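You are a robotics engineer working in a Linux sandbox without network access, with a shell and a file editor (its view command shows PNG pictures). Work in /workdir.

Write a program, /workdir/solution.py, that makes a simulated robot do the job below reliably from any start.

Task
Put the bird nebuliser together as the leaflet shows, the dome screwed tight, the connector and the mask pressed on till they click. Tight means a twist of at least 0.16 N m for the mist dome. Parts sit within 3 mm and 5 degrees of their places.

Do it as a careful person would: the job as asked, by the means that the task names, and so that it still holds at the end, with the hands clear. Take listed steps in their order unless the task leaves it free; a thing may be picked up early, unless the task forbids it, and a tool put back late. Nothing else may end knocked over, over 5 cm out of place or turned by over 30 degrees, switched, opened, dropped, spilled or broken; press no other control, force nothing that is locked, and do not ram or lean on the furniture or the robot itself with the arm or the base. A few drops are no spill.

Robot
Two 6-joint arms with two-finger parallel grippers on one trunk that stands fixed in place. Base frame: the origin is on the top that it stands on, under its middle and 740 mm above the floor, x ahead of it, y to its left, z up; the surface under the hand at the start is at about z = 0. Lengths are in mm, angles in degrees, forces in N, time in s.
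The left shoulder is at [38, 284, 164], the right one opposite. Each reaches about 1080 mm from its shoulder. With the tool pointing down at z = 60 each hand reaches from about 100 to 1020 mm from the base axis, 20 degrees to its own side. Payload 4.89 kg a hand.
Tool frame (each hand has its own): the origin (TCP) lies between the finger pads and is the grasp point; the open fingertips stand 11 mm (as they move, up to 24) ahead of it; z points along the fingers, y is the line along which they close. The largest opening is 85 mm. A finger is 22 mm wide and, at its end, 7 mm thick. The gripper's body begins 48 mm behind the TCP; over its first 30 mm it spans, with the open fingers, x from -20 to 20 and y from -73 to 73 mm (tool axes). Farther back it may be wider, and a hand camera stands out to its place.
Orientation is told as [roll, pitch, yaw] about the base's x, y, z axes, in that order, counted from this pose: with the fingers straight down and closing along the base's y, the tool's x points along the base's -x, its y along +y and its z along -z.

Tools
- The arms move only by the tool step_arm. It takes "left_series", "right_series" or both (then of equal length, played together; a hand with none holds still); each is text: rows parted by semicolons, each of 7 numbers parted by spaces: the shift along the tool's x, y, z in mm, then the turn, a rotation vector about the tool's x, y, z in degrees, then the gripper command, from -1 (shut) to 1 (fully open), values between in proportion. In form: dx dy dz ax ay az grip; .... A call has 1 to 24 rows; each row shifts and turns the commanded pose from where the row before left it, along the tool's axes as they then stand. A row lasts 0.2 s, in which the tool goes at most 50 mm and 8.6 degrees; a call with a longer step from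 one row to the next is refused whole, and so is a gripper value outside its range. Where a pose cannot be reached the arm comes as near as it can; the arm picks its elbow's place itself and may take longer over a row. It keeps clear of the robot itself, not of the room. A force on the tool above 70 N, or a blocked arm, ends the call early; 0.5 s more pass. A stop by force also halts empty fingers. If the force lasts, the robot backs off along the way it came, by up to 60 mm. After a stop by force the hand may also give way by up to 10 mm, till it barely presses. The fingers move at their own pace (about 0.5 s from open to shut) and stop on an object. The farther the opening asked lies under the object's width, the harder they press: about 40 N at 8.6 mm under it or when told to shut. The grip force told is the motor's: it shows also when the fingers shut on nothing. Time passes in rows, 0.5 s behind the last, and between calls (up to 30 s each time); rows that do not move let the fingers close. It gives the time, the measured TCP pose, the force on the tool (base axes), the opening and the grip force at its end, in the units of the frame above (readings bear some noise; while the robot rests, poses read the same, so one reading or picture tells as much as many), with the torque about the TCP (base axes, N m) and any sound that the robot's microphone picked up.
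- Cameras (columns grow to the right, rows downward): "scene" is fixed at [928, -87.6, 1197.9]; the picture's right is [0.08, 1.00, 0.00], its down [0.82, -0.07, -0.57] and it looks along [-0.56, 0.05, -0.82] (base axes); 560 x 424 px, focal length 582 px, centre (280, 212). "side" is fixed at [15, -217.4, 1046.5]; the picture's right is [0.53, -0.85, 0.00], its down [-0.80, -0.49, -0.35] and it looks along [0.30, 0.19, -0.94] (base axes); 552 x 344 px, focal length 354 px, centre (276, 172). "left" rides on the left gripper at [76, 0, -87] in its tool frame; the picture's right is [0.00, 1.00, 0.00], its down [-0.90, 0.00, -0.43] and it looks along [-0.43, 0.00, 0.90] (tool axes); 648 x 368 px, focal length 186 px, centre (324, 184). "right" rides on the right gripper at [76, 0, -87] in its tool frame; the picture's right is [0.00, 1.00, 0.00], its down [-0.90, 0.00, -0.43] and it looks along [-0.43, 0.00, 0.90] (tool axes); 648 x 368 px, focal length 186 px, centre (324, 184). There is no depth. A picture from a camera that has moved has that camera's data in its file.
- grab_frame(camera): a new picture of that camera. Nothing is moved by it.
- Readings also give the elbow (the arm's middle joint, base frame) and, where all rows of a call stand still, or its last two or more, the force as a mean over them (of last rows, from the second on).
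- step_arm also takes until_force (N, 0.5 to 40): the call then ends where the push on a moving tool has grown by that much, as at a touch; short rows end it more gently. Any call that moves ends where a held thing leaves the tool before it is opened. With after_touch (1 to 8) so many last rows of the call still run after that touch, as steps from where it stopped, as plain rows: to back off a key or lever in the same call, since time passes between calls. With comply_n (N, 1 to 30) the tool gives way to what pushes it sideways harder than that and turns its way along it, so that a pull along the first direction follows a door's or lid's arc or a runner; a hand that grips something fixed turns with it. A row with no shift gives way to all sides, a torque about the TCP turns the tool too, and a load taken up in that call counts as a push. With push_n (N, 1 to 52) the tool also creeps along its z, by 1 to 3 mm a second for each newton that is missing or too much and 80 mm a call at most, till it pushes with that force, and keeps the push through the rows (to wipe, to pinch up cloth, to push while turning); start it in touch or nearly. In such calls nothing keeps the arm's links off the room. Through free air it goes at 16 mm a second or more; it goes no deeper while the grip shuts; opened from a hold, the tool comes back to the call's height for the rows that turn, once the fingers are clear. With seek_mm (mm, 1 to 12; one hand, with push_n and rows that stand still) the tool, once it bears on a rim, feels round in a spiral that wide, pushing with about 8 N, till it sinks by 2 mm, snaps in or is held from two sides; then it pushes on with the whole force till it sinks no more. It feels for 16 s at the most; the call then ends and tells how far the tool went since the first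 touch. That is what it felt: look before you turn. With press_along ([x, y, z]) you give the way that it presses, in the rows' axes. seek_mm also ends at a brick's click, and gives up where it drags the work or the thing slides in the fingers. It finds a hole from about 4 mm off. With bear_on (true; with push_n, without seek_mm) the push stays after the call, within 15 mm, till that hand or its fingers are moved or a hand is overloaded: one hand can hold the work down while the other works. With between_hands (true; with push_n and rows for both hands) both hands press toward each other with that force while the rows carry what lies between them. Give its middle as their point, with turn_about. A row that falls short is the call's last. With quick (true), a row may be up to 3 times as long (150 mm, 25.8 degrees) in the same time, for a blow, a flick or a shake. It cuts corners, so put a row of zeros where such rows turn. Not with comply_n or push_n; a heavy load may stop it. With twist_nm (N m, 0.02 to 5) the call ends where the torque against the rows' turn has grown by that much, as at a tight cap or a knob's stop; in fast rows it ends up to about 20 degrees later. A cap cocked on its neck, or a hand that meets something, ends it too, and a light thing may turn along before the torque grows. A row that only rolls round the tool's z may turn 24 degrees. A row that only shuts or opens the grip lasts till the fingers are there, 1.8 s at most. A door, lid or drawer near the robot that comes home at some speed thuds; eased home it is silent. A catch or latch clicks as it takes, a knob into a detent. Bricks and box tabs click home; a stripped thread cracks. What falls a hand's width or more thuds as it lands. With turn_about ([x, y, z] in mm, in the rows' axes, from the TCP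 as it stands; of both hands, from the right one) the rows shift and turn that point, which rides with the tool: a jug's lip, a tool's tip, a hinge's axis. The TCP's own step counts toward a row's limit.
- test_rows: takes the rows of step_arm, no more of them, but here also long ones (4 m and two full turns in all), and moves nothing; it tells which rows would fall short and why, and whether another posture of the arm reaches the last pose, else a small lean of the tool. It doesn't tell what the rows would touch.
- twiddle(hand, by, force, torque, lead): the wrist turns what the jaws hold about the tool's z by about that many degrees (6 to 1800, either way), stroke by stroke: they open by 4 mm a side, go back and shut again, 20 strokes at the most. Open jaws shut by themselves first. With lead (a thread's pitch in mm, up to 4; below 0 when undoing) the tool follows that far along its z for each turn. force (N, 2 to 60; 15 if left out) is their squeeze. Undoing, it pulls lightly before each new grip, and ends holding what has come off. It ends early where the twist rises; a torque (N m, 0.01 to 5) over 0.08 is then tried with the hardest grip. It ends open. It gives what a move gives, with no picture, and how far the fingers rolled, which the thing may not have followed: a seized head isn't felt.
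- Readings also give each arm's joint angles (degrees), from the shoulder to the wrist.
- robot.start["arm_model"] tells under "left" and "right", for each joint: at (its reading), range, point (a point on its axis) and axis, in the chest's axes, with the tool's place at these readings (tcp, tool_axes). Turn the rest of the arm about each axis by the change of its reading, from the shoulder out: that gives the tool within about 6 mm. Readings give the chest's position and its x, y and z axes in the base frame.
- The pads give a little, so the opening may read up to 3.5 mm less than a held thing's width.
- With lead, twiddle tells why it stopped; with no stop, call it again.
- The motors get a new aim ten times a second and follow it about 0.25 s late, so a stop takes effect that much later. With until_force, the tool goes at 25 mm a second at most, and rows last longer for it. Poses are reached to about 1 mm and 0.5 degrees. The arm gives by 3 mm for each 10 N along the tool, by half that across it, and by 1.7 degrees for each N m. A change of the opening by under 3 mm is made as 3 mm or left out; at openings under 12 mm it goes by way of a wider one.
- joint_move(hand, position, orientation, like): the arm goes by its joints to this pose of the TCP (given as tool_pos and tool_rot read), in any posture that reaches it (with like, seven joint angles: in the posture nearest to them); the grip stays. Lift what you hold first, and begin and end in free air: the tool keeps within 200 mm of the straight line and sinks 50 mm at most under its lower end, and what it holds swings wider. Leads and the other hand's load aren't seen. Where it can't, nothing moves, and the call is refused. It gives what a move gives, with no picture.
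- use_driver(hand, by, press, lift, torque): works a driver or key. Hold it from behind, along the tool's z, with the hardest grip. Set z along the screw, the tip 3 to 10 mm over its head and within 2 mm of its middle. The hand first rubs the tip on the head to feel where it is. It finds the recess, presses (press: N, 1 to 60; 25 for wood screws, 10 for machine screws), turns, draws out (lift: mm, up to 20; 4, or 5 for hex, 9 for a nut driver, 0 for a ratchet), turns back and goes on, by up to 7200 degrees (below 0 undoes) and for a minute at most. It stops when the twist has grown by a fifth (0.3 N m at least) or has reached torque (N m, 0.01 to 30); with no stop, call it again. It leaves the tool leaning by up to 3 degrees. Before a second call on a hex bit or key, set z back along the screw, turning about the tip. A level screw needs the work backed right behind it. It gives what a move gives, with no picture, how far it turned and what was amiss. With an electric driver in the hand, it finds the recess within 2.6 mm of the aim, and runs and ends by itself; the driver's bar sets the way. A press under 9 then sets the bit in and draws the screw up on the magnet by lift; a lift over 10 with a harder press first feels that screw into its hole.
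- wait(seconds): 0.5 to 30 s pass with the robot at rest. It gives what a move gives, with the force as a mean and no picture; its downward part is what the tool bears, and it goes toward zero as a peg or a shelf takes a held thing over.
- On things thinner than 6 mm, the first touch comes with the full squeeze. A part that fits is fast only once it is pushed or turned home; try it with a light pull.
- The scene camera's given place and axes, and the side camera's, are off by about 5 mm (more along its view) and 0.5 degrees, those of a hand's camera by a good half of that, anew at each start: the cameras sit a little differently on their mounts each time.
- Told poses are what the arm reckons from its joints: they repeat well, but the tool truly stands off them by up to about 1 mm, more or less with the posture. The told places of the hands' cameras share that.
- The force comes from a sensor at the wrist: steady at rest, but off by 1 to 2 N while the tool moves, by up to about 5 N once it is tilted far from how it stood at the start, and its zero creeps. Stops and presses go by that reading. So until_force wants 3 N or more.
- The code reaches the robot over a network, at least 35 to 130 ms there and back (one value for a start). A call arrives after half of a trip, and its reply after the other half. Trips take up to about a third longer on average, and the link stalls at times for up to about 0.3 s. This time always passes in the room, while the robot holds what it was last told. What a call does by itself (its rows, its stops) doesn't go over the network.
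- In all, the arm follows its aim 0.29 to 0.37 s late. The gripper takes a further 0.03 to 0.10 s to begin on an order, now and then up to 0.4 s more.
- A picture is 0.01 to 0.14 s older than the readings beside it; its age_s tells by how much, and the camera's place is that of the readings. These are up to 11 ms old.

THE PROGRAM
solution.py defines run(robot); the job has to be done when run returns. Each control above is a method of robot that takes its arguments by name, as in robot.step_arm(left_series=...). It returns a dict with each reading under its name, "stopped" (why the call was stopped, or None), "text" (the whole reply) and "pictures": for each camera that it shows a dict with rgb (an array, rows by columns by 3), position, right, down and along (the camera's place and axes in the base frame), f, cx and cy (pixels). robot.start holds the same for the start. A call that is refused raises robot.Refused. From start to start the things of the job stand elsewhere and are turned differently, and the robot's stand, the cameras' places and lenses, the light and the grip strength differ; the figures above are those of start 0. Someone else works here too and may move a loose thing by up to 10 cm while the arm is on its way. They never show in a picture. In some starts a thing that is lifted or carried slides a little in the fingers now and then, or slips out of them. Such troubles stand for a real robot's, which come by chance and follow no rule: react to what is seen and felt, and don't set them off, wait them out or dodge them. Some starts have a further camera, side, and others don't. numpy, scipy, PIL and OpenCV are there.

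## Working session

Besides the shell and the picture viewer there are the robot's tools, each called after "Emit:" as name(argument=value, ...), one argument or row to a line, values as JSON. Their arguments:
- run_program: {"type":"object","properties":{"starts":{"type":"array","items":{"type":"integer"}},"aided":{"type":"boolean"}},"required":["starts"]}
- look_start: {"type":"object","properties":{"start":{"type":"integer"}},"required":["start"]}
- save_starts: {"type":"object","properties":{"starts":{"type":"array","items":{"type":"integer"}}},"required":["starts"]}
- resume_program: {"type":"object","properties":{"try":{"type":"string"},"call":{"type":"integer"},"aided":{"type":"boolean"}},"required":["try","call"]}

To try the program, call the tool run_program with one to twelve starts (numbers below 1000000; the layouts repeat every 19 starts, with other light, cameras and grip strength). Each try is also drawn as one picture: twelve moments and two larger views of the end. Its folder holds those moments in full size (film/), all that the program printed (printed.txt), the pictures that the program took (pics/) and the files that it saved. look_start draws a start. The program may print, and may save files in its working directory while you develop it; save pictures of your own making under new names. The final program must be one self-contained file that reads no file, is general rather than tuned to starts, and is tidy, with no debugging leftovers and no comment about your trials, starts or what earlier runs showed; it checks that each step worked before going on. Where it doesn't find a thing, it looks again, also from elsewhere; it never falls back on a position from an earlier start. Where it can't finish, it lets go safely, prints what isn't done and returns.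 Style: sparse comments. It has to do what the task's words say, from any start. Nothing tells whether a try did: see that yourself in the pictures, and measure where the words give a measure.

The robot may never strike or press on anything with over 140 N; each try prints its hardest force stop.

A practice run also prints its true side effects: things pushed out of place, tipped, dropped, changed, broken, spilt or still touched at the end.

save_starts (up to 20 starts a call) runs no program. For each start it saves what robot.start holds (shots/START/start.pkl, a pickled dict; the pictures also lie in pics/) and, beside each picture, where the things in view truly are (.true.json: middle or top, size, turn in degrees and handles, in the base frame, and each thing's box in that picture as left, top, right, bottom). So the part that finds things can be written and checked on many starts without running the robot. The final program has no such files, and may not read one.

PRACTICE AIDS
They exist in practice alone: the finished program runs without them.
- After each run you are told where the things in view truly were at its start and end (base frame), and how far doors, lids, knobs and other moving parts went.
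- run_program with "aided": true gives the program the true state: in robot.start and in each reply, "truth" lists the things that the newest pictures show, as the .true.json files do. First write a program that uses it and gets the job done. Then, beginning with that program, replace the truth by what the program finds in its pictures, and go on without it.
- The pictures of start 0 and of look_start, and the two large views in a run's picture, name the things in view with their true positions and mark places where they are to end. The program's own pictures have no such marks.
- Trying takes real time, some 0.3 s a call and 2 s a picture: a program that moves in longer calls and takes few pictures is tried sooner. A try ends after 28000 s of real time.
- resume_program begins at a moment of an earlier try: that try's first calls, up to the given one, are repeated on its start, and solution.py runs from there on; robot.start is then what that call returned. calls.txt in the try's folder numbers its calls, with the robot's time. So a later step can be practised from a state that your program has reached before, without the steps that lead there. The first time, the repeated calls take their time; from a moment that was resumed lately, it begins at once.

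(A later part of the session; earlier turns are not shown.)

```bash
cd /workdir && cat dev/p1_base.py dev/p3_arm.py dev/p2_see.py
```

```text
"""Assembles the bird nebuliser: cup, baffle, dome (screwed), connector and mask (clicked on)."""
import collections
import contextlib
import functools
import itertools
import math
from dataclasses import dataclass, field, replace

import cv2
import numpy as np
from scipy import ndimage
from scipy.optimize import least_squares
from scipy.spatial.transform import Rotation

X, Y, Z = np.eye(3)
DOWN = np.diag([-1.0, 1.0, -1.0])
HANDS = ("left", "right")
SIDE = {"left": 1, "right": -1}
OTHER = {"left": "right", "right": "left"}


class Trouble(Exception):
    """A step did not work; the caller may look again and retry."""


def unit(v):
    v = np.asarray(v, float)
    return v / np.maximum(np.linalg.norm(v, axis=-1, keepdims=True), 1e-9)


def spin(axis, degrees):
    return Rotation.from_rotvec(unit(axis) * math.radians(degrees)).as_matrix()


def angle(a, b):
    return math.degrees(math.acos(np.clip(unit(a) @ unit(b), -1, 1)))


def swing(a, b):
    """The least rotation that takes direction a to direction b."""
    axis = np.cross(a, b)
    if np.linalg.norm(axis) < 1e-9:
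        axis = across(a)[0]
    return spin(axis, angle(a, b))


def across(axis):
    u = unit(np.cross(axis, Y if abs(axis[1]) < 0.9 else X))
    return u, np.cross(axis, u)


def heading(degrees):
    return np.array([math.cos(math.radians(degrees)), math.sin(math.radians(degrees)), 0.0])


@dataclass
class Pose:
    p: np.ndarray
    R: np.ndarray

    def __matmul__(self, other):
        if isinstance(other, Pose):
            return Pose(self.p + self.R @ other.p, self.R @ other.R)
        return np.asarray(other) @ self.R.T + self.p

    def inv(self):
        return Pose(-self.R.T @ self.p, self.R.T)

    def shifted(self, by):
        return Pose(self.p + by, self.R)

    def turned(self, R, about):
        return Pose(about + R @ (self.p - about), R @ self.R)

    def angle_to(self, other):
        return math.degrees(math.acos(np.clip(((self.R * other.R).sum() - 1) / 2, -1, 1)))

    def toward(self, other, share):
        turn = Rotation.from_matrix(self.R.T @ other.R).as_rotvec()
        return Pose(self.p + share * (other.p - self.p),
                    self.R @ Rotation.from_rotvec(share * turn).as_matrix())

    @property
    def axis(self):
        return self.R[:, 2]


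def upright(p, axis=Z):
    return Pose(np.array(p, float), swing(Z, axis))


def pointing_down(p, yaw=0.0, pitch=0.0):
    return Pose(np.array(p, float), spin(Z, yaw) @ spin(Y, pitch) @ DOWN)


# ---------------------------------------------------------------- the kit, in mm

RING = np.array([heading(a) for a in range(0, 360, 10)])


@dataclass(frozen=True)
class Part:
    name: str
    bands: tuple    # convex stretches from the bottom up, each as (radius, height) circles
    tint: str       # the colour that it is found by
    tones: tuple    # how strongly each band shows that colour
    grips: tuple    # width, lowest and highest level of stretches for the pads; the first one seats it
    seat: float     # level of its bottom when assembled,
    start: float    # when it is set in but not yet fastened,
    mouth: float    # and where it first meets what takes it
    veil: float     # level below which its outline is lost among the others' there
    rests: tuple    # leans of its axis in which it can lie still
    window: tuple = None    # an opening in one end: its radius, outer and inner level, and tone

    @property
    def circles(self):
        return np.array([circle for band in self.bands for circle in band], float)

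    @property
    def length(self):
        return self.circles[:, 1].max()

    @property
    def radius(self):
        return self.circles[:, 0].max()

    @property
    def focus(self):
        """The middle of what shows its colour."""
        return np.mean([h for band, tone in zip(self.bands, self.tones) if tone for _, h in band]) * Z

    def middle(self, pose):
        return pose @ (self.length / 2 * Z)

    def lowest(self, pose):
        r, h = self.circles.T
        up = pose.axis[2]
        return pose.p[2] + (h * up - r * math.sqrt(max(1 - up * up, 0))).min()

    def resting(self, spot, axis, level=0.0):
        """Its pose with its middle over the spot and its lowest point at the level."""
        pose = upright(np.array([spot[0], spot[1], 0.0]) - self.length / 2 * axis, axis)
        return pose.shifted((level - self.lowest(pose)) * Z)

    def flipped(self, pose):
        return upright(pose @ (self.length * Z), -pose.axis)

    def points(self):
        return np.concatenate([r * RING[::4] + h * Z for r, h in self.circles])


CUP = Part("medicine cup", (((18, 0), (19, 1.3), (19, 32)),),
           "orange", (1,), ((38, 17, 32), (38, 0, 32)), 50, 50, 65.3, 64, (0, 90, 180))
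BAFFLE = Part("mist baffle", (((14, 0), (15.3, 2), (15.3, 6.3)), ((19, 6.3), (19, 10.6)), ((9, 10.6), (9, 24.3))),
              "green", (1, 1, 1), ((17.5, 12.5, 24.5), (38, 0, 10.5)), 75, 75, 82, 81, (0, 126, 180))
DOME = Part("mist dome", (((29.2, 0), (29.4, 15)), ((28.3, 15), (28.5, 44), (14.4, 56.5), (14.4, 58)),
                          ((10.9, 58), (10.9, 72.3), (10, 73.6))),
            "sky", (1, 0.5, 0.5), ((57, 12, 44), (22, 60, 73)), 54, 62.6, 65.6, 61, (0, 90, 122), (27, 0, 0, 0.5))
CONNECTOR = Part("ribbed connector", (((14.9, 0), (14.8, 40.5), (11, 43)), ((11, 43), (11, 54.5), (10, 56))),
                 "blue", (1, 1), ((30, 10, 41), (22, 44, 56)), 112, 120, 128, 127, (0, 90, 180))
MASK = Part("beak mask", (((15, 0), (15, 20)), ((15, 20), (28, 50), (28, 53.6)), ((28.9, 53.6), (28.9, 57.3))),
            "black", (0, 0, 1), ((57.5, 42, 58), (30, 0, 18)), 152, 153.5, 167, 166, (0, 76, 180), (10.9, 57.3, 53.8, 0))
UPTURNED_MASK = replace(MASK, tint="haze", tones=(1, 1, 1), rests=(180,), window=None)
PARTS = (CUP, BAFFLE, DOME, CONNECTOR, MASK)

DECK = 50.0
NECK_RADIUS = 25.0
CASE = ((-59, -53, 0), (59, 104, DECK))
SHEET_UP = np.array([0.5, 0.0, 0.866])
TABLE = ((-150, -690), (800, 690))


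# ---------------------------------------------------------------- arms and clearance

class Arm:
    """Kinematics of one six-joint arm, elbow up; the left one mirrors the right."""
    UPPER, FORE, OFFSET, WRIST, TOOL = 425.0, 392.0, 134.0, 100.0, 242.0

    def __init__(self, start, hand):
        model = start["arm_model"][hand]
        self.flip = np.array([1.0, -1.0 if hand == "left" else 1.0, 1.0])
        self.base = (np.array(start["chest position"]) + model["point"][0]) * self.flip
        limits = np.delete(np.array(model["range"]), 2, axis=0)
        self.low, self.high = limits[:, 0] + 3, limits[:, 1] - 3
        self.low[4], self.high[4] = 12, 168

    def joints(self, pose, limited=True):
        x, z = pose.R[:, 0] * self.flip, pose.axis * self.flip
        c = pose.p * self.flip - self.TOOL * z - self.base
        radius = math.hypot(c[0], c[1])
        q1 = math.atan2(c[1], c[0]) - math.asin(self.OFFSET / max(radius, self.OFFSET))
        out = heading(math.degrees(q1))
        side = np.cross(Z, out)
        q5 = math.acos(np.clip(z @ side, -1, 1))
        pitch = math.atan2(-z @ out, -z[2])
        r, h = c @ out - self.WRIST * math.cos(pitch), c[2] + self.WRIST * math.sin(pitch)
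        bend = (r * r + h * h - self.UPPER ** 2 - self.FORE ** 2) / (2 * self.UPPER * self.FORE)
        q3 = math.acos(np.clip(bend, -1, 1))
        q2 = math.atan2(r, h) - math.atan2(self.FORE * math.sin(q3), self.UPPER + self.FORE * bend)
        d = math.cos(pitch) * out - math.sin(pitch) * Z
        q6 = math.atan2(x @ np.cross(d, z), -x @ d)
        q = np.degrees([q1, q2, q3, q2 + q3 - pitch, q5, q6])
        reaches = radius > self.OFFSET + 20 and abs(bend) < 0.97 and (q > self.low).all() and (q < self.high).all()
        return q if reaches or not limited else None

    def chain(self, qs):
        """Tool places, tool axes and the links as (end, end, radius) for rows of joint angles."""
        q1, q2, q3, q4, q5, q6 = np.radians(np.atleast_2d(qs)).T[:, :, None]
        out = np.cos(q1) * X + np.sin(q1) * Y
        side = np.cross(Z, out)
        elbow = self.base + self.UPPER * (np.sin(q2) * out + np.cos(q2) * Z)
        fore = np.sin(q2 + q3) * out + np.cos(q2 + q3) * Z
        wrist = elbow + self.FORE * fore
        pitch = q2 + q3 - q4
        d = np.cos(pitch) * out - np.sin(pitch) * Z
        z = np.cos(q5) * side - np.sin(q5) * (np.sin(pitch) * out + np.cos(pitch) * Z)
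        x = np.sin(q6) * np.cross(d, z) - np.cos(q6) * d
        knee = wrist + self.OFFSET * side
        centre = knee + self.WRIST * d
        base = self.base + 0 * out
        links = [(base * [1, 1, 0], base, 72), (base, base + 150 * side, 62),
                 (base + 138 * side, elbow + 138 * side, 52), (elbow + 150 * side, elbow, 60),
                 (elbow + 7 * side, wrist + 7 * side, 43), (wrist - 10 * side, knee, 43),
                 (knee - 20 * d, centre, 42), (centre - 28 * z, centre + 100 * z, 41),
                 (wrist, wrist + 55 * fore, 45)]
        x, z = x * self.flip, z * self.flip
        return ((centre * self.flip + self.TOOL * z), np.stack([x, np.cross(z, x), z], axis=-1),
                [(a * self.flip, b * self.flip, r) for a, b, r in links])


def tip_reach(opening):
    """How far the fingertips stand ahead of the TCP."""
    return float(np.interp(opening, [0, 20, 40, 60, 75, 85], [24.4, 24.2, 22.6, 19.2, 15.0, 11.0]))


def hand_boxes(opening):
    tip, pad = tip_reach(opening), opening / 2
    boxes = [((-20, -32, -104), (20, 32, -48)), ((-54, -20, -120), (-28, 20, -83)),
             ((64, -22, -117), (100, 22, -83)), ((36, -10, -126), (66, 10, -104))]
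    for s in (-1, 1):
        boxes += [((-11, s * pad, tip - 12), (11, s * (pad + 8), tip)),
                  ((-11, s * pad, tip - 38), (11, s * (pad + 14), tip - 8)),
                  ((-18, s * (pad + 2), tip - 56), (18, s * (pad + 32), tip - 39)),
                  ((-18, s * 30, -94), (18, s * max(66, pad + 28), tip - 62))]
    return [(np.array(a, float), np.array(b, float)) for a, b in boxes]


@functools.lru_cache(maxsize=64)
def hand_points(opening):
    """Points over the gripper and its camera, in the tool's frame."""
    points = []
    for a, b in hand_boxes(opening):
        counts = np.ceil(abs(b - a) / 16).astype(int) + 1
        grid = np.array(list(np.ndindex(*counts)))
        rim = ((grid == 0) | (grid == counts - 1)).sum(1) >= 2
        points.append(a + (b - a) * grid[rim] / (counts - 1))
    points.append([38 * heading(a) - h * Z for a in range(0, 360, 30) for h in (104, 125)])
    return np.concatenate(points)


def rod(a, b, radius):
    a, b = np.array(a, float), np.array(b, float)

    def distance(points):
        v, d = points - a, b - a
        t = np.clip((v * d).sum(-1) / (d * d).sum(-1), 0, 1)
        return np.linalg.norm(v - t[..., None] * d, axis=-1) - radius
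    return distance


def outside(excess):
    return np.linalg.norm(np.maximum(excess, 0), axis=-1) + np.minimum(excess.max(-1), 0)


def block(pose, low, high):
    back, low, high = pose.inv(), np.array(low), np.array(high)
    return lambda points: outside(abs(back @ points - (low + high) / 2) - (high - low) / 2)


def drum(pose, radius, low, high):
    def distance(points):
        v = points - pose.p
        h = v @ pose.axis
        r = np.sqrt(np.maximum((v * v).sum(-1) - h * h, 0))
        return outside(np.stack([r - radius, abs(h - (low + high) / 2) - (high - low) / 2], -1))
    return distance


def stand(pose):
    """The leaflet on its stand; the pose is the middle of the sheet's lower edge."""
    box, lean = block(pose, (0, -212, 0), (195, 212, 268)), pose.R @ unit(np.cross(SHEET_UP, Y))
    return lambda points: np.maximum(box(points), (points - pose.p) @ lean)


SHYNESS = (30, 24, 28, 0, 0)    # how far the robot keeps from its own first links
ORIGIN = upright([0, 0, 0])
MAST = [drum(ORIGIN, 50, 0, 85), block(ORIGIN, (-112, -31, 80), (77, 31, 104)),
        rod((0, 0, 100), (-225, 0, 1100), 20)]


def clearance(arm, qs, tool_points, solids, floor=0.0):
    """The least gap between the arm, at each of these joint angles, and anything else; exact up to 30 mm."""
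    p, R, links = arm.chain(qs)
    hand = tool_points @ R.transpose(0, 2, 1) + p[:, None]
    middle = (tool_points.min(0) + tool_points.max(0)) / 2
    middles, size = p + R @ middle, np.linalg.norm(tool_points - middle, axis=1).max()
    balls, radii, counts = [], [], [0]
    for a, b, r in links[5:] + links[2:5]:
        shares = np.linspace(0, 1, 2 + int(np.linalg.norm(b[0] - a[0]) / 35))[:, None]
        balls.append(a[:, None] + shares * (b - a)[:, None])
        radii += [r] * len(shares)
        counts.append(len(radii))
    balls, radii, wrist = np.concatenate(balls, axis=1), np.array(radii), slice(counts[3])
    gap = np.minimum(hand[..., 2].min(1), (balls[..., 2] - radii).min(1)) - floor
    for solid in solids:
        gap = np.minimum(gap, (solid(balls) - radii).min(1))
        near = solid(middles) < size + 30
        if near.any():
            gap[near] = np.minimum(gap[near], solid(hand[near]).min(1))
    for i, (a, b, r) in enumerate(links[:5]):
        r += SHYNESS[i]
        if i < 4:
            gap = np.minimum(gap, (rod(a[:, None], b[:, None], r)(balls[:, wrist]) - radii[wrist]).min(1))
        near = rod(a, b, r)(middles) < size + 30
        if near.any():
            gap[near] = np.minimum(gap[near], rod(a[near, None], b[near, None], r)(hand[near]).min(1))
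    return gap

# ---------------------------------------------------------------- seeing

def ramp(values, zero, one):
    return np.clip((values - zero) / (one - zero), 0, 1)


def corners(low, high):
    return np.array(list(itertools.product(*zip(low, high))), float)


def camera_pose(picture):
    u, _, vt = np.linalg.svd(np.array([picture["right"], picture["down"], picture["along"]], float).T)
    return Pose(np.array(picture["position"], float), u @ vt)


def nudge(x):
    """A small motion from a shift and a rotation vector in degrees."""
    return Pose(np.array(x[:3], float), Rotation.from_rotvec(x[3:6], degrees=True).as_matrix())


class View:
    """A hand camera's picture, balanced so that the table's grey is 1, and what hides the table in it."""
    CONTRAST = {"orange": (1, 0, -1), "green": (-0.5, 1, -0.5), "blue": (-1, 0, 1), "sky": (-2, 0, 2),
                "black": (-0.4, -0.4, -0.2), "haze": (-1.5, 1.2, -1.2)}

    def __init__(self, picture, mount, hand, body, scenery, grey):
        self.told = camera_pose(picture)
        self.camera = self.told @ mount
        self.f, self.centre = picture["f"], np.array([picture["cx"], picture["cy"]]) - 0.5
        self.shape = picture["rgb"].shape[:2]
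        self.fingers = self.cover(hand)
        spots = self.ground(np.moveaxis(np.indices(self.shape)[::-1], 0, -1), 25)
        table = ((spots[..., :2] > TABLE[0]) & (spots[..., :2] < TABLE[1])).all(-1)
        self.hidden = self.fingers | self.cover(body) | ~table
        self.case = self.cover(scenery)
        self.collar = np.zeros(self.shape, bool)
< truncated lines 365-481 >
...) for y in np.linspace(-1, 1, 5) if max(abs(x), abs(y)) == 1]
    marks = [((x * ((x1 - x0) / 2 + out), (y0 + y1) / 2 + y * ((y1 - y0) / 2 + out), DECK), "white", weight)
             for out, weight in ((-8, 1), (10, -0.7)) for x, y in rim]
    marks += [(27 * way + DECK * Z, "teal", 1) for way in RING[::5]]
    pose, score = best_place(views, marks, (100, -400, -180), (600, 400, 165), (12, 12, 15))
    return pose if score > 0.4 else None


def deck_edges(sides):
    """Points on the outlines of the deck's ring and vents, each with the way out of the dark."""
    edges = [(28.9 * way, way) for way in RING]
    for x in 0.15 + 6.4 * (np.arange(12) - 5.5):
        edges += [(x * X + (73 + 15.8 * s) * Y, s * Y) for s in (-1, 1)]
        edges += [((x + 1.4 * s) * X + y * Y, s * X) for s in (-1, 1) for y in (63, 83) if sides]
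    points, ways = map(np.array, zip(*edges))
    return points + DECK * Z, ways


def calibrate(views, mount, compressor):
    """Fits the camera's true mounting and the compressor's pose to views of the deck; also tells the misfit."""
    def poses(x):
        return mount @ nudge(x), compressor @ nudge([*x[6:9], 0, 0, x[9]])

    def misses(x):
        camera, base = poses(x)
        rows = []
        for view, points, targets, normals in pairs:
            view.camera = view.told @ camera
            rows.append(((view.project(base @ points) - targets) * normals).sum(1) + x[10])
        return np.concatenate(rows + [0.3 * x / [3, 3, 4, 0.3, 0.3, 0.3, 20, 20, 0.4, 5, 0.5]])

    x = np.zeros(11)
    for reach in (10, 7, 4, 2, 2):
        (points, ways), (camera, base), pairs = deck_edges(reach < 3), poses(x), []
        for view in views:
            view.camera = view.told @ camera
            eye, inner = base.inv() @ view.camera.p, points - 2.5 * ways
            past_neck = inner + (eye - inner) * (CUP.mouth - DECK) / (eye[2] - DECK)
            uv = view.project(base @ points)
            along = unit(view.project(base @ (points + np.cross(ways, Z))) - uv)
            normals = along[:, ::-1] * [1, -1]
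            normals *= np.sign(((view.project(base @ (points + ways)) - uv) * normals).sum(1))[:, None]
            targets, found = view.edges("black", uv, normals, reach)
            found &= view.open_at(uv, view.fingers) & (np.hypot(*past_neck.T[:2]) > NECK_RADIUS)
            pairs.append((view, points[found], targets[found], normals[found]))
        fit = least_squares(misses, x, loss="cauchy", f_scale=0.12 * reach)
        x = fit.x
    return *poses(x), np.mean(abs(fit.fun[:-11]) < 0.5) if len(fit.fun) > 60 * len(views) else 0.0


def patches(part, pose, view):
    """The part's convex patches from far to near: outline in its own frame, the same in pixels, tone."""
    eye = pose.inv() @ view.camera.p
    bands = sorted(zip(part.bands, part.tones), key=lambda b: -max(b[0][0][1] - eye[2], eye[2] - b[0][-1][1]))
    layers = [(np.concatenate([r * RING + h * Z for r, h in band]), tone) for band, tone in bands]
    if part.window:
        radius, outer, inner, tone = part.window
        rims = np.concatenate([radius * RING + h * Z for h in (outer, inner)])
        through = eye + (rims - eye) * (outer + inner - rims[:, 2:] - eye[2]) / (rims[:, 2:] - eye[2] + 1e-9)
        rims = rims[np.hypot(through[:, 0], through[:, 1]) < radius + 0.01]
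        if (eye[2] - outer) * (outer - part.length / 2) > 0 and len(rims) > 2:
            layers.append((rims, tone))
    found = []
    for points, tone in layers:
        uv = view.project(pose @ points)
        hull = cv2.convexHull(uv.astype(np.float32), returnPoints=False)[:, 0]
        found.append((points[hull], uv[hull], tone))
    return found


FINE = 4


def paint(layers, margin):
    """The patches' tones, at FINE times the picture's resolution, and the pixel where the painting starts."""
    uv = np.clip(np.concatenate([uv for _, uv, _ in layers]), -200, 900)
    origin = np.floor(uv.min(0)).astype(int) - margin
    image = np.zeros((np.ceil(uv.max(0)).astype(int) + margin + 1 - origin)[::-1] * FINE, np.float32)
    for _, uv, tone in layers:
        cv2.fillConvexPoly(image, np.round((uv - origin + 0.5) * FINE - 0.5).clip(-9999, 9999).astype(np.int32), tone)
    return image, origin


def outline(part, pose, view):
    """Points, in the part's frame, where its tone steps in the picture, and the way down each step."""
    layers = patches(part, pose, view)
    points, normals = [], []
    for corners3, uv, _ in layers:
        for i in range(len(uv)):
            run = uv[i] - uv[i - 1]
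            count = math.ceil(min(np.linalg.norm(run), 200) / 4)
            points += [corners3[i - 1] + (k + 0.5) / count * (corners3[i] - corners3[i - 1]) for k in range(count)]
            normals += [unit(run[::-1] * [1, -1])] * count
    points, normals = np.array(points), np.array(normals)
    image, origin = paint(layers, 3)
    fine = (view.project(pose @ points) - origin + 0.5) * FINE - 0.5
    step = view.sample(image, fine - 2 * normals, 0) - view.sample(image, fine + 2 * normals, 0)
    return points[step != 0], (normals * np.sign(step)[:, None])[step != 0]


def refine(part, views, place, spreads, reaches=(5, 3, 2, 2), floor=-math.inf):
    """Fits the outline of the part at place(x) to the pictures; also tells the share of it that is found."""
    def gaps(x):
        # The last unknown is how much the blur eats into the outline.
        pose = place(x[:-1])
        return np.concatenate([((view.project(pose @ points) - targets) * normals).sum(1)
                               for view, points, targets, normals in pairs]) - 0.2 - x[-1]

    def misses(x):
        # Neighbouring points err alike, so a picture counts as some twenty measurements.
        gap, scale = gaps(x), 0.25 * reach
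        weight = 2.5 * math.sqrt(20 * len(pairs) / max(count, 20 * len(pairs)))
        return np.concatenate([weight * scale * np.sign(gap) * np.sqrt(np.log1p((gap / scale) ** 2)),
                               x / [*spreads, 0.2]])

    x, share = np.zeros(len(spreads) + 1), 0.0
    for reach in reaches:
        pose, pairs, count = place(x[:-1]), [], 0
        for view in views:
            if view.faces(part.middle(pose)):
                points, normals = outline(part, pose, view)
                uv = view.project(pose @ points)
                targets, found = view.edges(part.tint, uv, normals, reach)
                shown = view.open_at(uv, view.fingers) & ((pose @ points)[:, 2] > floor)
                found &= shown
                count += shown.sum()
                pairs.append((view, points[found], targets[found], normals[found]))
        if count < 15:
            return pose, 0.0
        x = least_squares(misses, x, ftol=1e-4).x
        share = (abs(gaps(x)) < 1).sum() / count
    return place(x[:-1]), share


def likeness(part, pose, view, slack=0.0):
    """How well the picture shows the part, the share of it in sight, and the shift in pixels that helps most."""
    if not view.faces(part.middle(pose)):
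        return 0.0, 0.0, np.zeros(2)
    layers = patches(part, pose, view)
    size = np.ptp(np.concatenate([uv for _, uv, _ in layers]), axis=0).max()
    rim, play = math.ceil(0.14 * size), math.ceil(slack * size)
    image, origin = paint(layers, rim)
    model = cv2.resize(image, None, fx=1 / FINE, fy=1 / FINE, interpolation=cv2.INTER_AREA)
    around = np.float32(cv2.distanceTransform(np.uint8(model == 0), cv2.DIST_L2, 3) <= rim)
    stain, known = (cv2.warpAffine(layer, np.float32(np.c_[np.eye(2), play - origin]),
                                   tuple(np.add(model.shape[::-1], 2 * play).tolist()), flags=cv2.INTER_NEAREST)
                    for layer in view.evidence(part.tint))
    both, drawn, seen = (cv2.matchTemplate(a, b, cv2.TM_CCORR)
                         for a, b in ((stain, model), (known, model ** 2), (stain ** 2, around)))
    whole = (model ** 2).sum() + 1
    scores = 2 * both / (drawn + seen + 0.3 * (whole - drawn) + 3)
    best = np.unravel_index(scores.argmax(), scores.shape)
    return float(scores[best]), float(drawn[best] / whole), np.array(best)[::-1] - play


def agreement(part, pose, views, slack=0.0):
    scores, shares = np.array([likeness(part, pose, view, slack)[:2] for view in views]).T
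    return scores @ shares / max(shares.sum(), 0.5)


def blobs(part, view):
    """The middles of the stains that are of about the part's size."""
    _, _, stats, centres = cv2.connectedComponentsWithStats(np.uint8(view.evidence(part.tint)[0] > 0.35))
    areas = stats[1:, cv2.CC_STAT_AREA]
    depths = (view.ground(centres[1:], 25) - view.camera.p) @ view.camera.axis
    shares = areas * (depths / view.f) ** 2 / (2 * part.radius * part.length)
    return centres[1:][(shares > 0.06) & (shares < 6) & (areas > 12)]


def sightings(part, view, compressor):
    """Resting poses of the part that the picture may show."""
    case = block(compressor, *CASE)
    for uv in blobs(part, view):
        on_deck = case(view.ground(uv, DECK + 15) * [1, 1, 0]) < 1
        for level, lean in itertools.product((0, DECK)[:1 + on_deck], part.rests):
            for yaw in range(0, 360 if lean % 180 else 1, 20):
                pose = part.resting(Z, spin(heading(yaw), lean) @ Z, level)
                height = (pose @ part.focus)[2]
                pose = pose.shifted(view.ground(uv, height) - pose @ part.focus)
                score, _, shift = likeness(part, pose, view, 0.3)
                pose = pose.shifted(view.ground(uv + shift, height) - pose @ part.focus)
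                if score > 0.45 and (case(part.middle(pose) * [1, 1, 0]) < 3) == (level > 0):
                    yield pose


def meeting(views, pixels):
    """The point nearest to the rays of one pixel in each picture, and by how much they miss it."""
    crosses = [np.cross(unit(view.rays(uv)), np.eye(3)) for view, uv in zip(views, pixels)]
    rows, aims = np.concatenate(crosses), np.concatenate([c @ view.camera.p for c, view in zip(crosses, views)])
    point = np.linalg.lstsq(rows, aims, rcond=None)[0]
    return point, np.linalg.norm(rows @ point - aims)


def perchings(part, views, compressor):
    """Poses that the part may have where it has lodged on something: on its seat, or where stains meet."""
    yield from (upright(compressor.p + level * Z) for level in {part.seat, part.start})
    axes = [spin(heading(yaw), lean) @ Z for lean in range(0, 181, 30) for yaw in range(0, 360 if lean % 180 else 1, 30)]
    points = []
    for pair in itertools.combinations(views, 2):
        for pixels in itertools.product(*(blobs(part, view) for view in pair)):
            point, miss = meeting(pair, pixels)
            if miss < 12 and 0 < point[2] < 240 and all(np.linalg.norm(point - other) > 20 for other in points):
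                points.append(point)
                for axis in axes:
                    pose = upright(point - part.focus[2] * axis, axis)
                    scores, _, shifts = zip(*(likeness(part, pose, view, 0.2) for view in pair))
                    if min(scores) > 0.45:
                        better = meeting(pair, [view.project(point) + shift for view, shift in zip(pair, shifts)])[0]
                        yield pose.shifted(better - point)


def guise(part, pose):
    """Upside down, the mask hides its black ring and shows only as a haze."""
    return UPTURNED_MASK if part is MASK and pose.axis[2] < -0.9 else part


def veil(part, pose, compressor):
    on_axis = np.linalg.norm((part.middle(pose) - compressor.p)[:2]) < NECK_RADIUS
    return part.veil if on_axis else -math.inf


def slid_on_table(part, pose):
    middle = part.middle(pose)
    return lambda x: pose.turned(spin(Z, x[2]), middle).shifted([x[0], x[1], 0])


def moved_freely(part, pose):
    middle = part.middle(pose)
    return lambda x: pose.turned(pose.R @ nudge([0, 0, 0, x[3], x[4], 0]).R @ pose.R.T, middle).shifted(x[:3])


def best_fit(part, poses, views, compressor, motion, spreads):
    """Fits the likeliest of the poses to the pictures' edges, and tells the best as (score, pose)."""
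    tried, best = [], (0.0, None)
    for score, pose in sorted([(agreement(part, pose, views, 0.08), pose) for pose in poses], key=lambda g: -g[0]):
        alike = [angle(pose.axis, other.axis) for other in tried if abs(pose.axis[2] - other.axis[2]) < 0.1
                 and np.linalg.norm(part.middle(pose) - part.middle(other)) < 20]
        if score > max(0.45, best[0] - 0.1) and len(tried) < 10 and len(alike) < 3 and min(alike, default=90) > 35:
            tried.append(pose)
            pose, share = refine(part, views, motion(part, pose), spreads, floor=veil(part, pose, compressor))
            score = agreement(part, pose, views) * (0.6 + 0.4 * share) + 0.01 * pose.axis[2]
            best = max(best, (score, pose), key=lambda option: option[0])
    return best


def identify(part, views, compressor, thorough=False):
    """The pose of the part that explains the pictures best, as (score, pose)."""
    def resting(looks):
        poses = [pose for view in views for pose in sightings(looks, view, compressor)]
        return best_fit(looks, poses, views, compressor, slid_on_table, (20, 20, 30))

    found = [resting(part)]
    if thorough and part is MASK and found[0][0] < 0.8:
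        found.append(resting(UPTURNED_MASK))
    if thorough and max(score for score, _ in found) < 0.88:
        score, pose = best_fit(part, perchings(part, views, compressor), views, compressor, moved_freely, (8, 8, 8, 20, 20))
        found.append((score - 0.05, pose))
    return max(found, key=lambda option: option[0])


def right_way_round(pose, view):
    """Positive where the cup's nearer end looks open or shut as the pose has it, negative where it does not."""
    toward = unit(view.camera.p - CUP.middle(pose)) @ pose.axis
    end = CUP.length * (toward > 0) * Z
    uv = view.project(pose @ np.array([end + r * RING for r in (4, 9, 13, 17, 18, 19)]))
    shown = view.open_at(uv, view.fingers).all(0)
    if shown.sum() < 12 or not view.faces(pose @ end) or np.linalg.norm(view.camera.p - pose.p) > 350:
        return 0.0
    light = np.log(view.sample(view.rgb[..., 0], uv[:, shown]))
    hollow = np.median(light[3:].max(0) - light[:3].mean(0))
    return float(np.clip((hollow - 0.2) / 0.12, -1, 1) * ramp(abs(toward), 0.3, 0.6) * np.sign(toward))


def wrong_way_round(part, pose, view):
    return part is CUP and right_way_round(pose, view) < -0.5


def in_hand(part, held, view):
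    """The pose in the tool's frame of a part last known at this one, and the share of its outline found."""
    def fit(start, spreads, reaches):
        pose, share = refine(part, [view], lambda x: view.tool @ start.turned(spin(Y, x[3]), 12 * Z).shifted(x[:3]),
                             spreads, reaches)
        return view.tool.inv() @ pose, share

    same, slid = fit(held, (0.7, 0.7, 0.7, 1), (3, 2, 2)), fit(held, (6, 0.7, 6, 10), (12, 8, 5, 3, 2, 2))
    return slid if slid[1] > same[1] + 0.12 else same
```

```bash
cd /workdir && sed -n 1,160p dev/p2_see.py
```

```text
# ---------------------------------------------------------------- seeing

def ramp(values, zero, one):
    return np.clip((values - zero) / (one - zero), 0, 1)


def corners(low, high):
    return np.array(list(itertools.product(*zip(low, high))), float)


def camera_pose(picture):
    u, _, vt = np.linalg.svd(np.array([picture["right"], picture["down"], picture["along"]], float).T)
    return Pose(np.array(picture["position"], float), u @ vt)


def nudge(x):
    """A small motion from a shift and a rotation vector in degrees."""
    return Pose(np.array(x[:3], float), Rotation.from_rotvec(x[3:6], degrees=True).as_matrix())


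class View:
    """A hand camera's picture, balanced so that the table's grey is 1, and what hides the table in it."""
    CONTRAST = {"orange": (1, 0, -1), "green": (-0.5, 1, -0.5), "blue": (-1, 0, 1), "sky": (-2, 0, 2),
                "black": (-0.4, -0.4, -0.2), "haze": (-1.5, 1.2, -1.2)}

    def __init__(self, picture, mount, hand, body, scenery, grey):
        self.told = camera_pose(picture)
        self.camera = self.told @ mount
        self.f, self.centre = picture["f"], np.array([picture["cx"], picture["cy"]]) - 0.5
        self.shape = picture["rgb"].shape[:2]
        self.fingers = self.cover(hand)
        spots = self.ground(np.moveaxis(np.indices(self.shape)[::-1], 0, -1), 25)
        table = ((spots[..., :2] > TABLE[0]) & (spots[..., :2] < TABLE[1])).all(-1)
        self.hidden = self.fingers | self.cover(body) | ~table
        self.case = self.cover(scenery)
        self.collar = np.zeros(self.shape, bool)
        rgb = picture["rgb"].astype(np.float32) + 3
        bare = ~self.hidden & ~self.case & (abs(spots[..., :2] - [320, 0]) < [370, 560]).all(-1)
        self.grey = np.median(rgb[bare], axis=0) if grey is None or bare.sum() > 8000 else grey
        self.rgb = rgb / self.grey
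        self.stains, self.evidences = {}, {}

    def project(self, points):
        q = (points - self.camera.p) @ self.camera.R
        return q[..., :2] / np.maximum(q[..., 2:], 1e-3) * self.f + self.centre

    def faces(self, point):
        near = (point - self.camera.p) @ self.camera.axis < 65
        return not near and (abs(self.project(point) - self.centre) < self.centre + 10).all()

    def rays(self, uv):
        return np.concatenate([(uv - self.centre) / self.f, np.ones_like(uv[..., :1])], -1) @ self.camera.R.T

    def ground(self, uv, level):
        """Where the rays of these pixels come down to the level."""
        rays = self.rays(uv)
        return self.camera.p + rays * (self.camera.p[2] - level) / np.maximum(-rays[..., 2:], 1e-3)

    def cover(self, bodies):
        """The pixels that convex bodies, each given by its points, take up."""
        image = np.zeros(self.shape, np.uint8)
        for points in bodies:
            depth = (points - self.camera.p) @ self.camera.axis - 8
            ahead, a, b = points[depth > 0], depth[depth > 0, None, None], depth[depth <= 0, None]
            cuts = ahead[:, None] + (points[depth <= 0] - ahead[:, None]) * a / (a - b)
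            if len(ahead):
                uv = self.project(np.concatenate([ahead, cuts.reshape(-1, 3)]))
                cv2.fillConvexPoly(image, cv2.convexHull(np.round(uv).astype(np.int32)), 1)
        return cv2.dilate(image, np.ones((3, 3))) > 0

    @staticmethod
    def sample(image, uv, order=1, beyond=0.0):
        return ndimage.map_coordinates(image, [uv[..., 1], uv[..., 0]], order=order, cval=beyond)

    def stain(self, tint):
        """How much each pixel shows of a colour, from 0 to 1."""
        if not self.stains:
            rgb = cv2.GaussianBlur(self.rgb, (0, 0), 0.6)
            (r, g, b), light = np.moveaxis(np.log(rgb), -1, 0), rgb.mean(-1)
            plain = ramp(np.ptp([r, g, b], axis=0), 0.45, 0.25)
            blue = ramp(b - g, 0.16, 0.3) * ramp(b - r, 0.3, 0.5)
            pale = ramp(b - r, 0.07, 0.15) * ramp(g - r, 0.5, 0.35) * ramp(light, 0.55, 0.7)
            self.stains = {"orange": ramp(r - b, 0.5, 0.95), "green": ramp(g - np.maximum(r, b), 0.12, 0.32),
                           "blue": blue, "sky": (np.maximum(pale, blue) + blue) / 2,
                           "black": ramp(light, 0.66, 0.5) * plain, "white": ramp(light, 1.12, 1.3) * plain,
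                           "teal": ramp(np.minimum(g, b) - r, 0.03, 0.2) * (1 - blue),
                           "haze": self.above_table(14 * (g - (r + b) / 2) - 4 * g, plain)}
        return self.stains[tint]

    def above_table(self, values, plain):
        """How far the values of colourless pixels stand out from those of the bare table around them."""
        bare = ~self.hidden & ~self.case & (plain > 0.5)
        for _ in range(3):
            around = cv2.blur(np.float32(values * bare), (91, 91)) / (cv2.blur(np.float32(bare), (91, 91)) + 1e-3)
            bare &= values - around < 0.4
        return ramp(values - around, 0.4, 0.9) * plain * ~self.case

    def evidence(self, tint):
        """The stain where it can be a loose part's, and where its absence tells something."""
        if tint not in self.evidences:
            free = ~(self.hidden | self.collar & (tint == "blue"))
            stain = self.stain(tint) * free
            self.evidences[tint] = np.float32(stain), np.float32(free & (~self.case | (stain > 0.3)))
        return self.evidences[tint]

    def edges(self, tint, uv, normals, reach):
        """The nearest clear fall of a colour along each normal, and whether there is one."""
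        steps = np.arange(-reach - 2.5, reach + 2.6, 0.25)
        image = self.rgb @ np.float32(self.CONTRAST[tint])
        spots, along = uv[:, None] + steps[:, None] * normals[:, None], normals[:, None, ::-1] * [1, -1]
        profiles = np.mean([self.sample(image, spots + aside * along) for aside in (-1.2, 0, 1.2)], axis=0)
        falls = -4 * ndimage.gaussian_filter1d(profiles, 2.6, axis=1, order=1, mode="nearest")
        before, here, after = falls[:, 9:-11], falls[:, 10:-10], falls[:, 11:-9]
        peaks = here * (here >= before) * (here > after) * (1 - 0.5 * (steps[10:-10] / reach) ** 2)
        best = np.arange(len(uv)), peaks.argmax(1)
        bend = np.minimum(before[best] - 2 * here[best] + after[best], -1e-9)
        offsets = steps[10:-10][best[1]] + 0.25 * np.clip((before[best] - after[best]) / (2 * bend), -1, 1)
        return uv + offsets[:, None] * normals, peaks[best] > 0.035

    def open_at(self, uv, hidden):
        inside = (abs(uv - self.centre) < self.centre - 5).all(-1)
        return inside & (self.sample(hidden.view(np.uint8), uv, 0) == 0)


def best_place(views, marks, low, high, step):
    """The pose on the table, out of a box of (x, y, yaw), at which the marks show their colours best."""
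    step, shares = np.array(step, float), sum(weight for _, _, weight in marks if weight > 0)
    for blur in (2.5, 1.3, 0.8):
        grid = np.stack(np.meshgrid(*map(np.arange, low, high + step / 2, step)), -1).reshape(-1, 3)
        cos, sin = np.cos(np.radians(grid[:, 2])), np.sin(np.radians(grid[:, 2]))
        score = np.zeros(len(grid))
        for view in views:
            images = {tint: cv2.GaussianBlur(view.stain(tint) * ~view.fingers, (0, 0), blur) for _, tint, _ in marks}
            for (x, y, z), tint, weight in marks:
                points = np.stack([grid[:, 0] + cos * x - sin * y, grid[:, 1] + sin * x + cos * y, z + 0 * cos], 1)
                score += weight * view.sample(images[tint], view.project(points))
        best = grid[score.argmax()]
        low, high, step = best - 1.4 * step, best + 1.4 * step, 0.35 * step
    return Pose(best * [1, 1, 0], spin(Z, best[2])), score.max() / shares


def find_leaflet(views):
    drawings = {"orange": ((15, 261), (50, 205)), "green": ((-86, 260), (-51, 205)),
                "blue": ((116, 128), (-60, 90), (143, 97)), "black": ((-162, 75), (-162, 59), (-59, 119))}
    marks = [(side * Y + up * SHEET_UP, tint, 0.4 if tint == "black" else 1)
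             for tint, spots in drawings.items() for side, up in spots]
    pose, score = best_place(views, marks, (250, -400, -45), (650, 400, 45), (10, 10, 5))
    return pose if score > 0.5 else None


def find_compressor(views):
    (x0, y0, _), (x1, y1, _) = CASE
    rim = [(x, y) for x in np.linspace(-1, 1, 4) for y in np.linspace(-1, 1, 5) if max(abs(x), abs(y)) == 1]
    marks = [((x * ((x1 - x0) / 2 + out), (y0 + y1) / 2 + y * ((y1 - y0) / 2 + out), DECK), "white", weight)
             for out, weight in ((-8, 1), (10, -0.7)) for x, y in rim]
    marks += [(27 * way + DECK * Z, "teal", 1) for way in RING[::5]]
    pose, score = best_place(views, marks, (100, -400, -180), (600, 400, 165), (12, 12, 15))
    return pose if score > 0.4 else None
```

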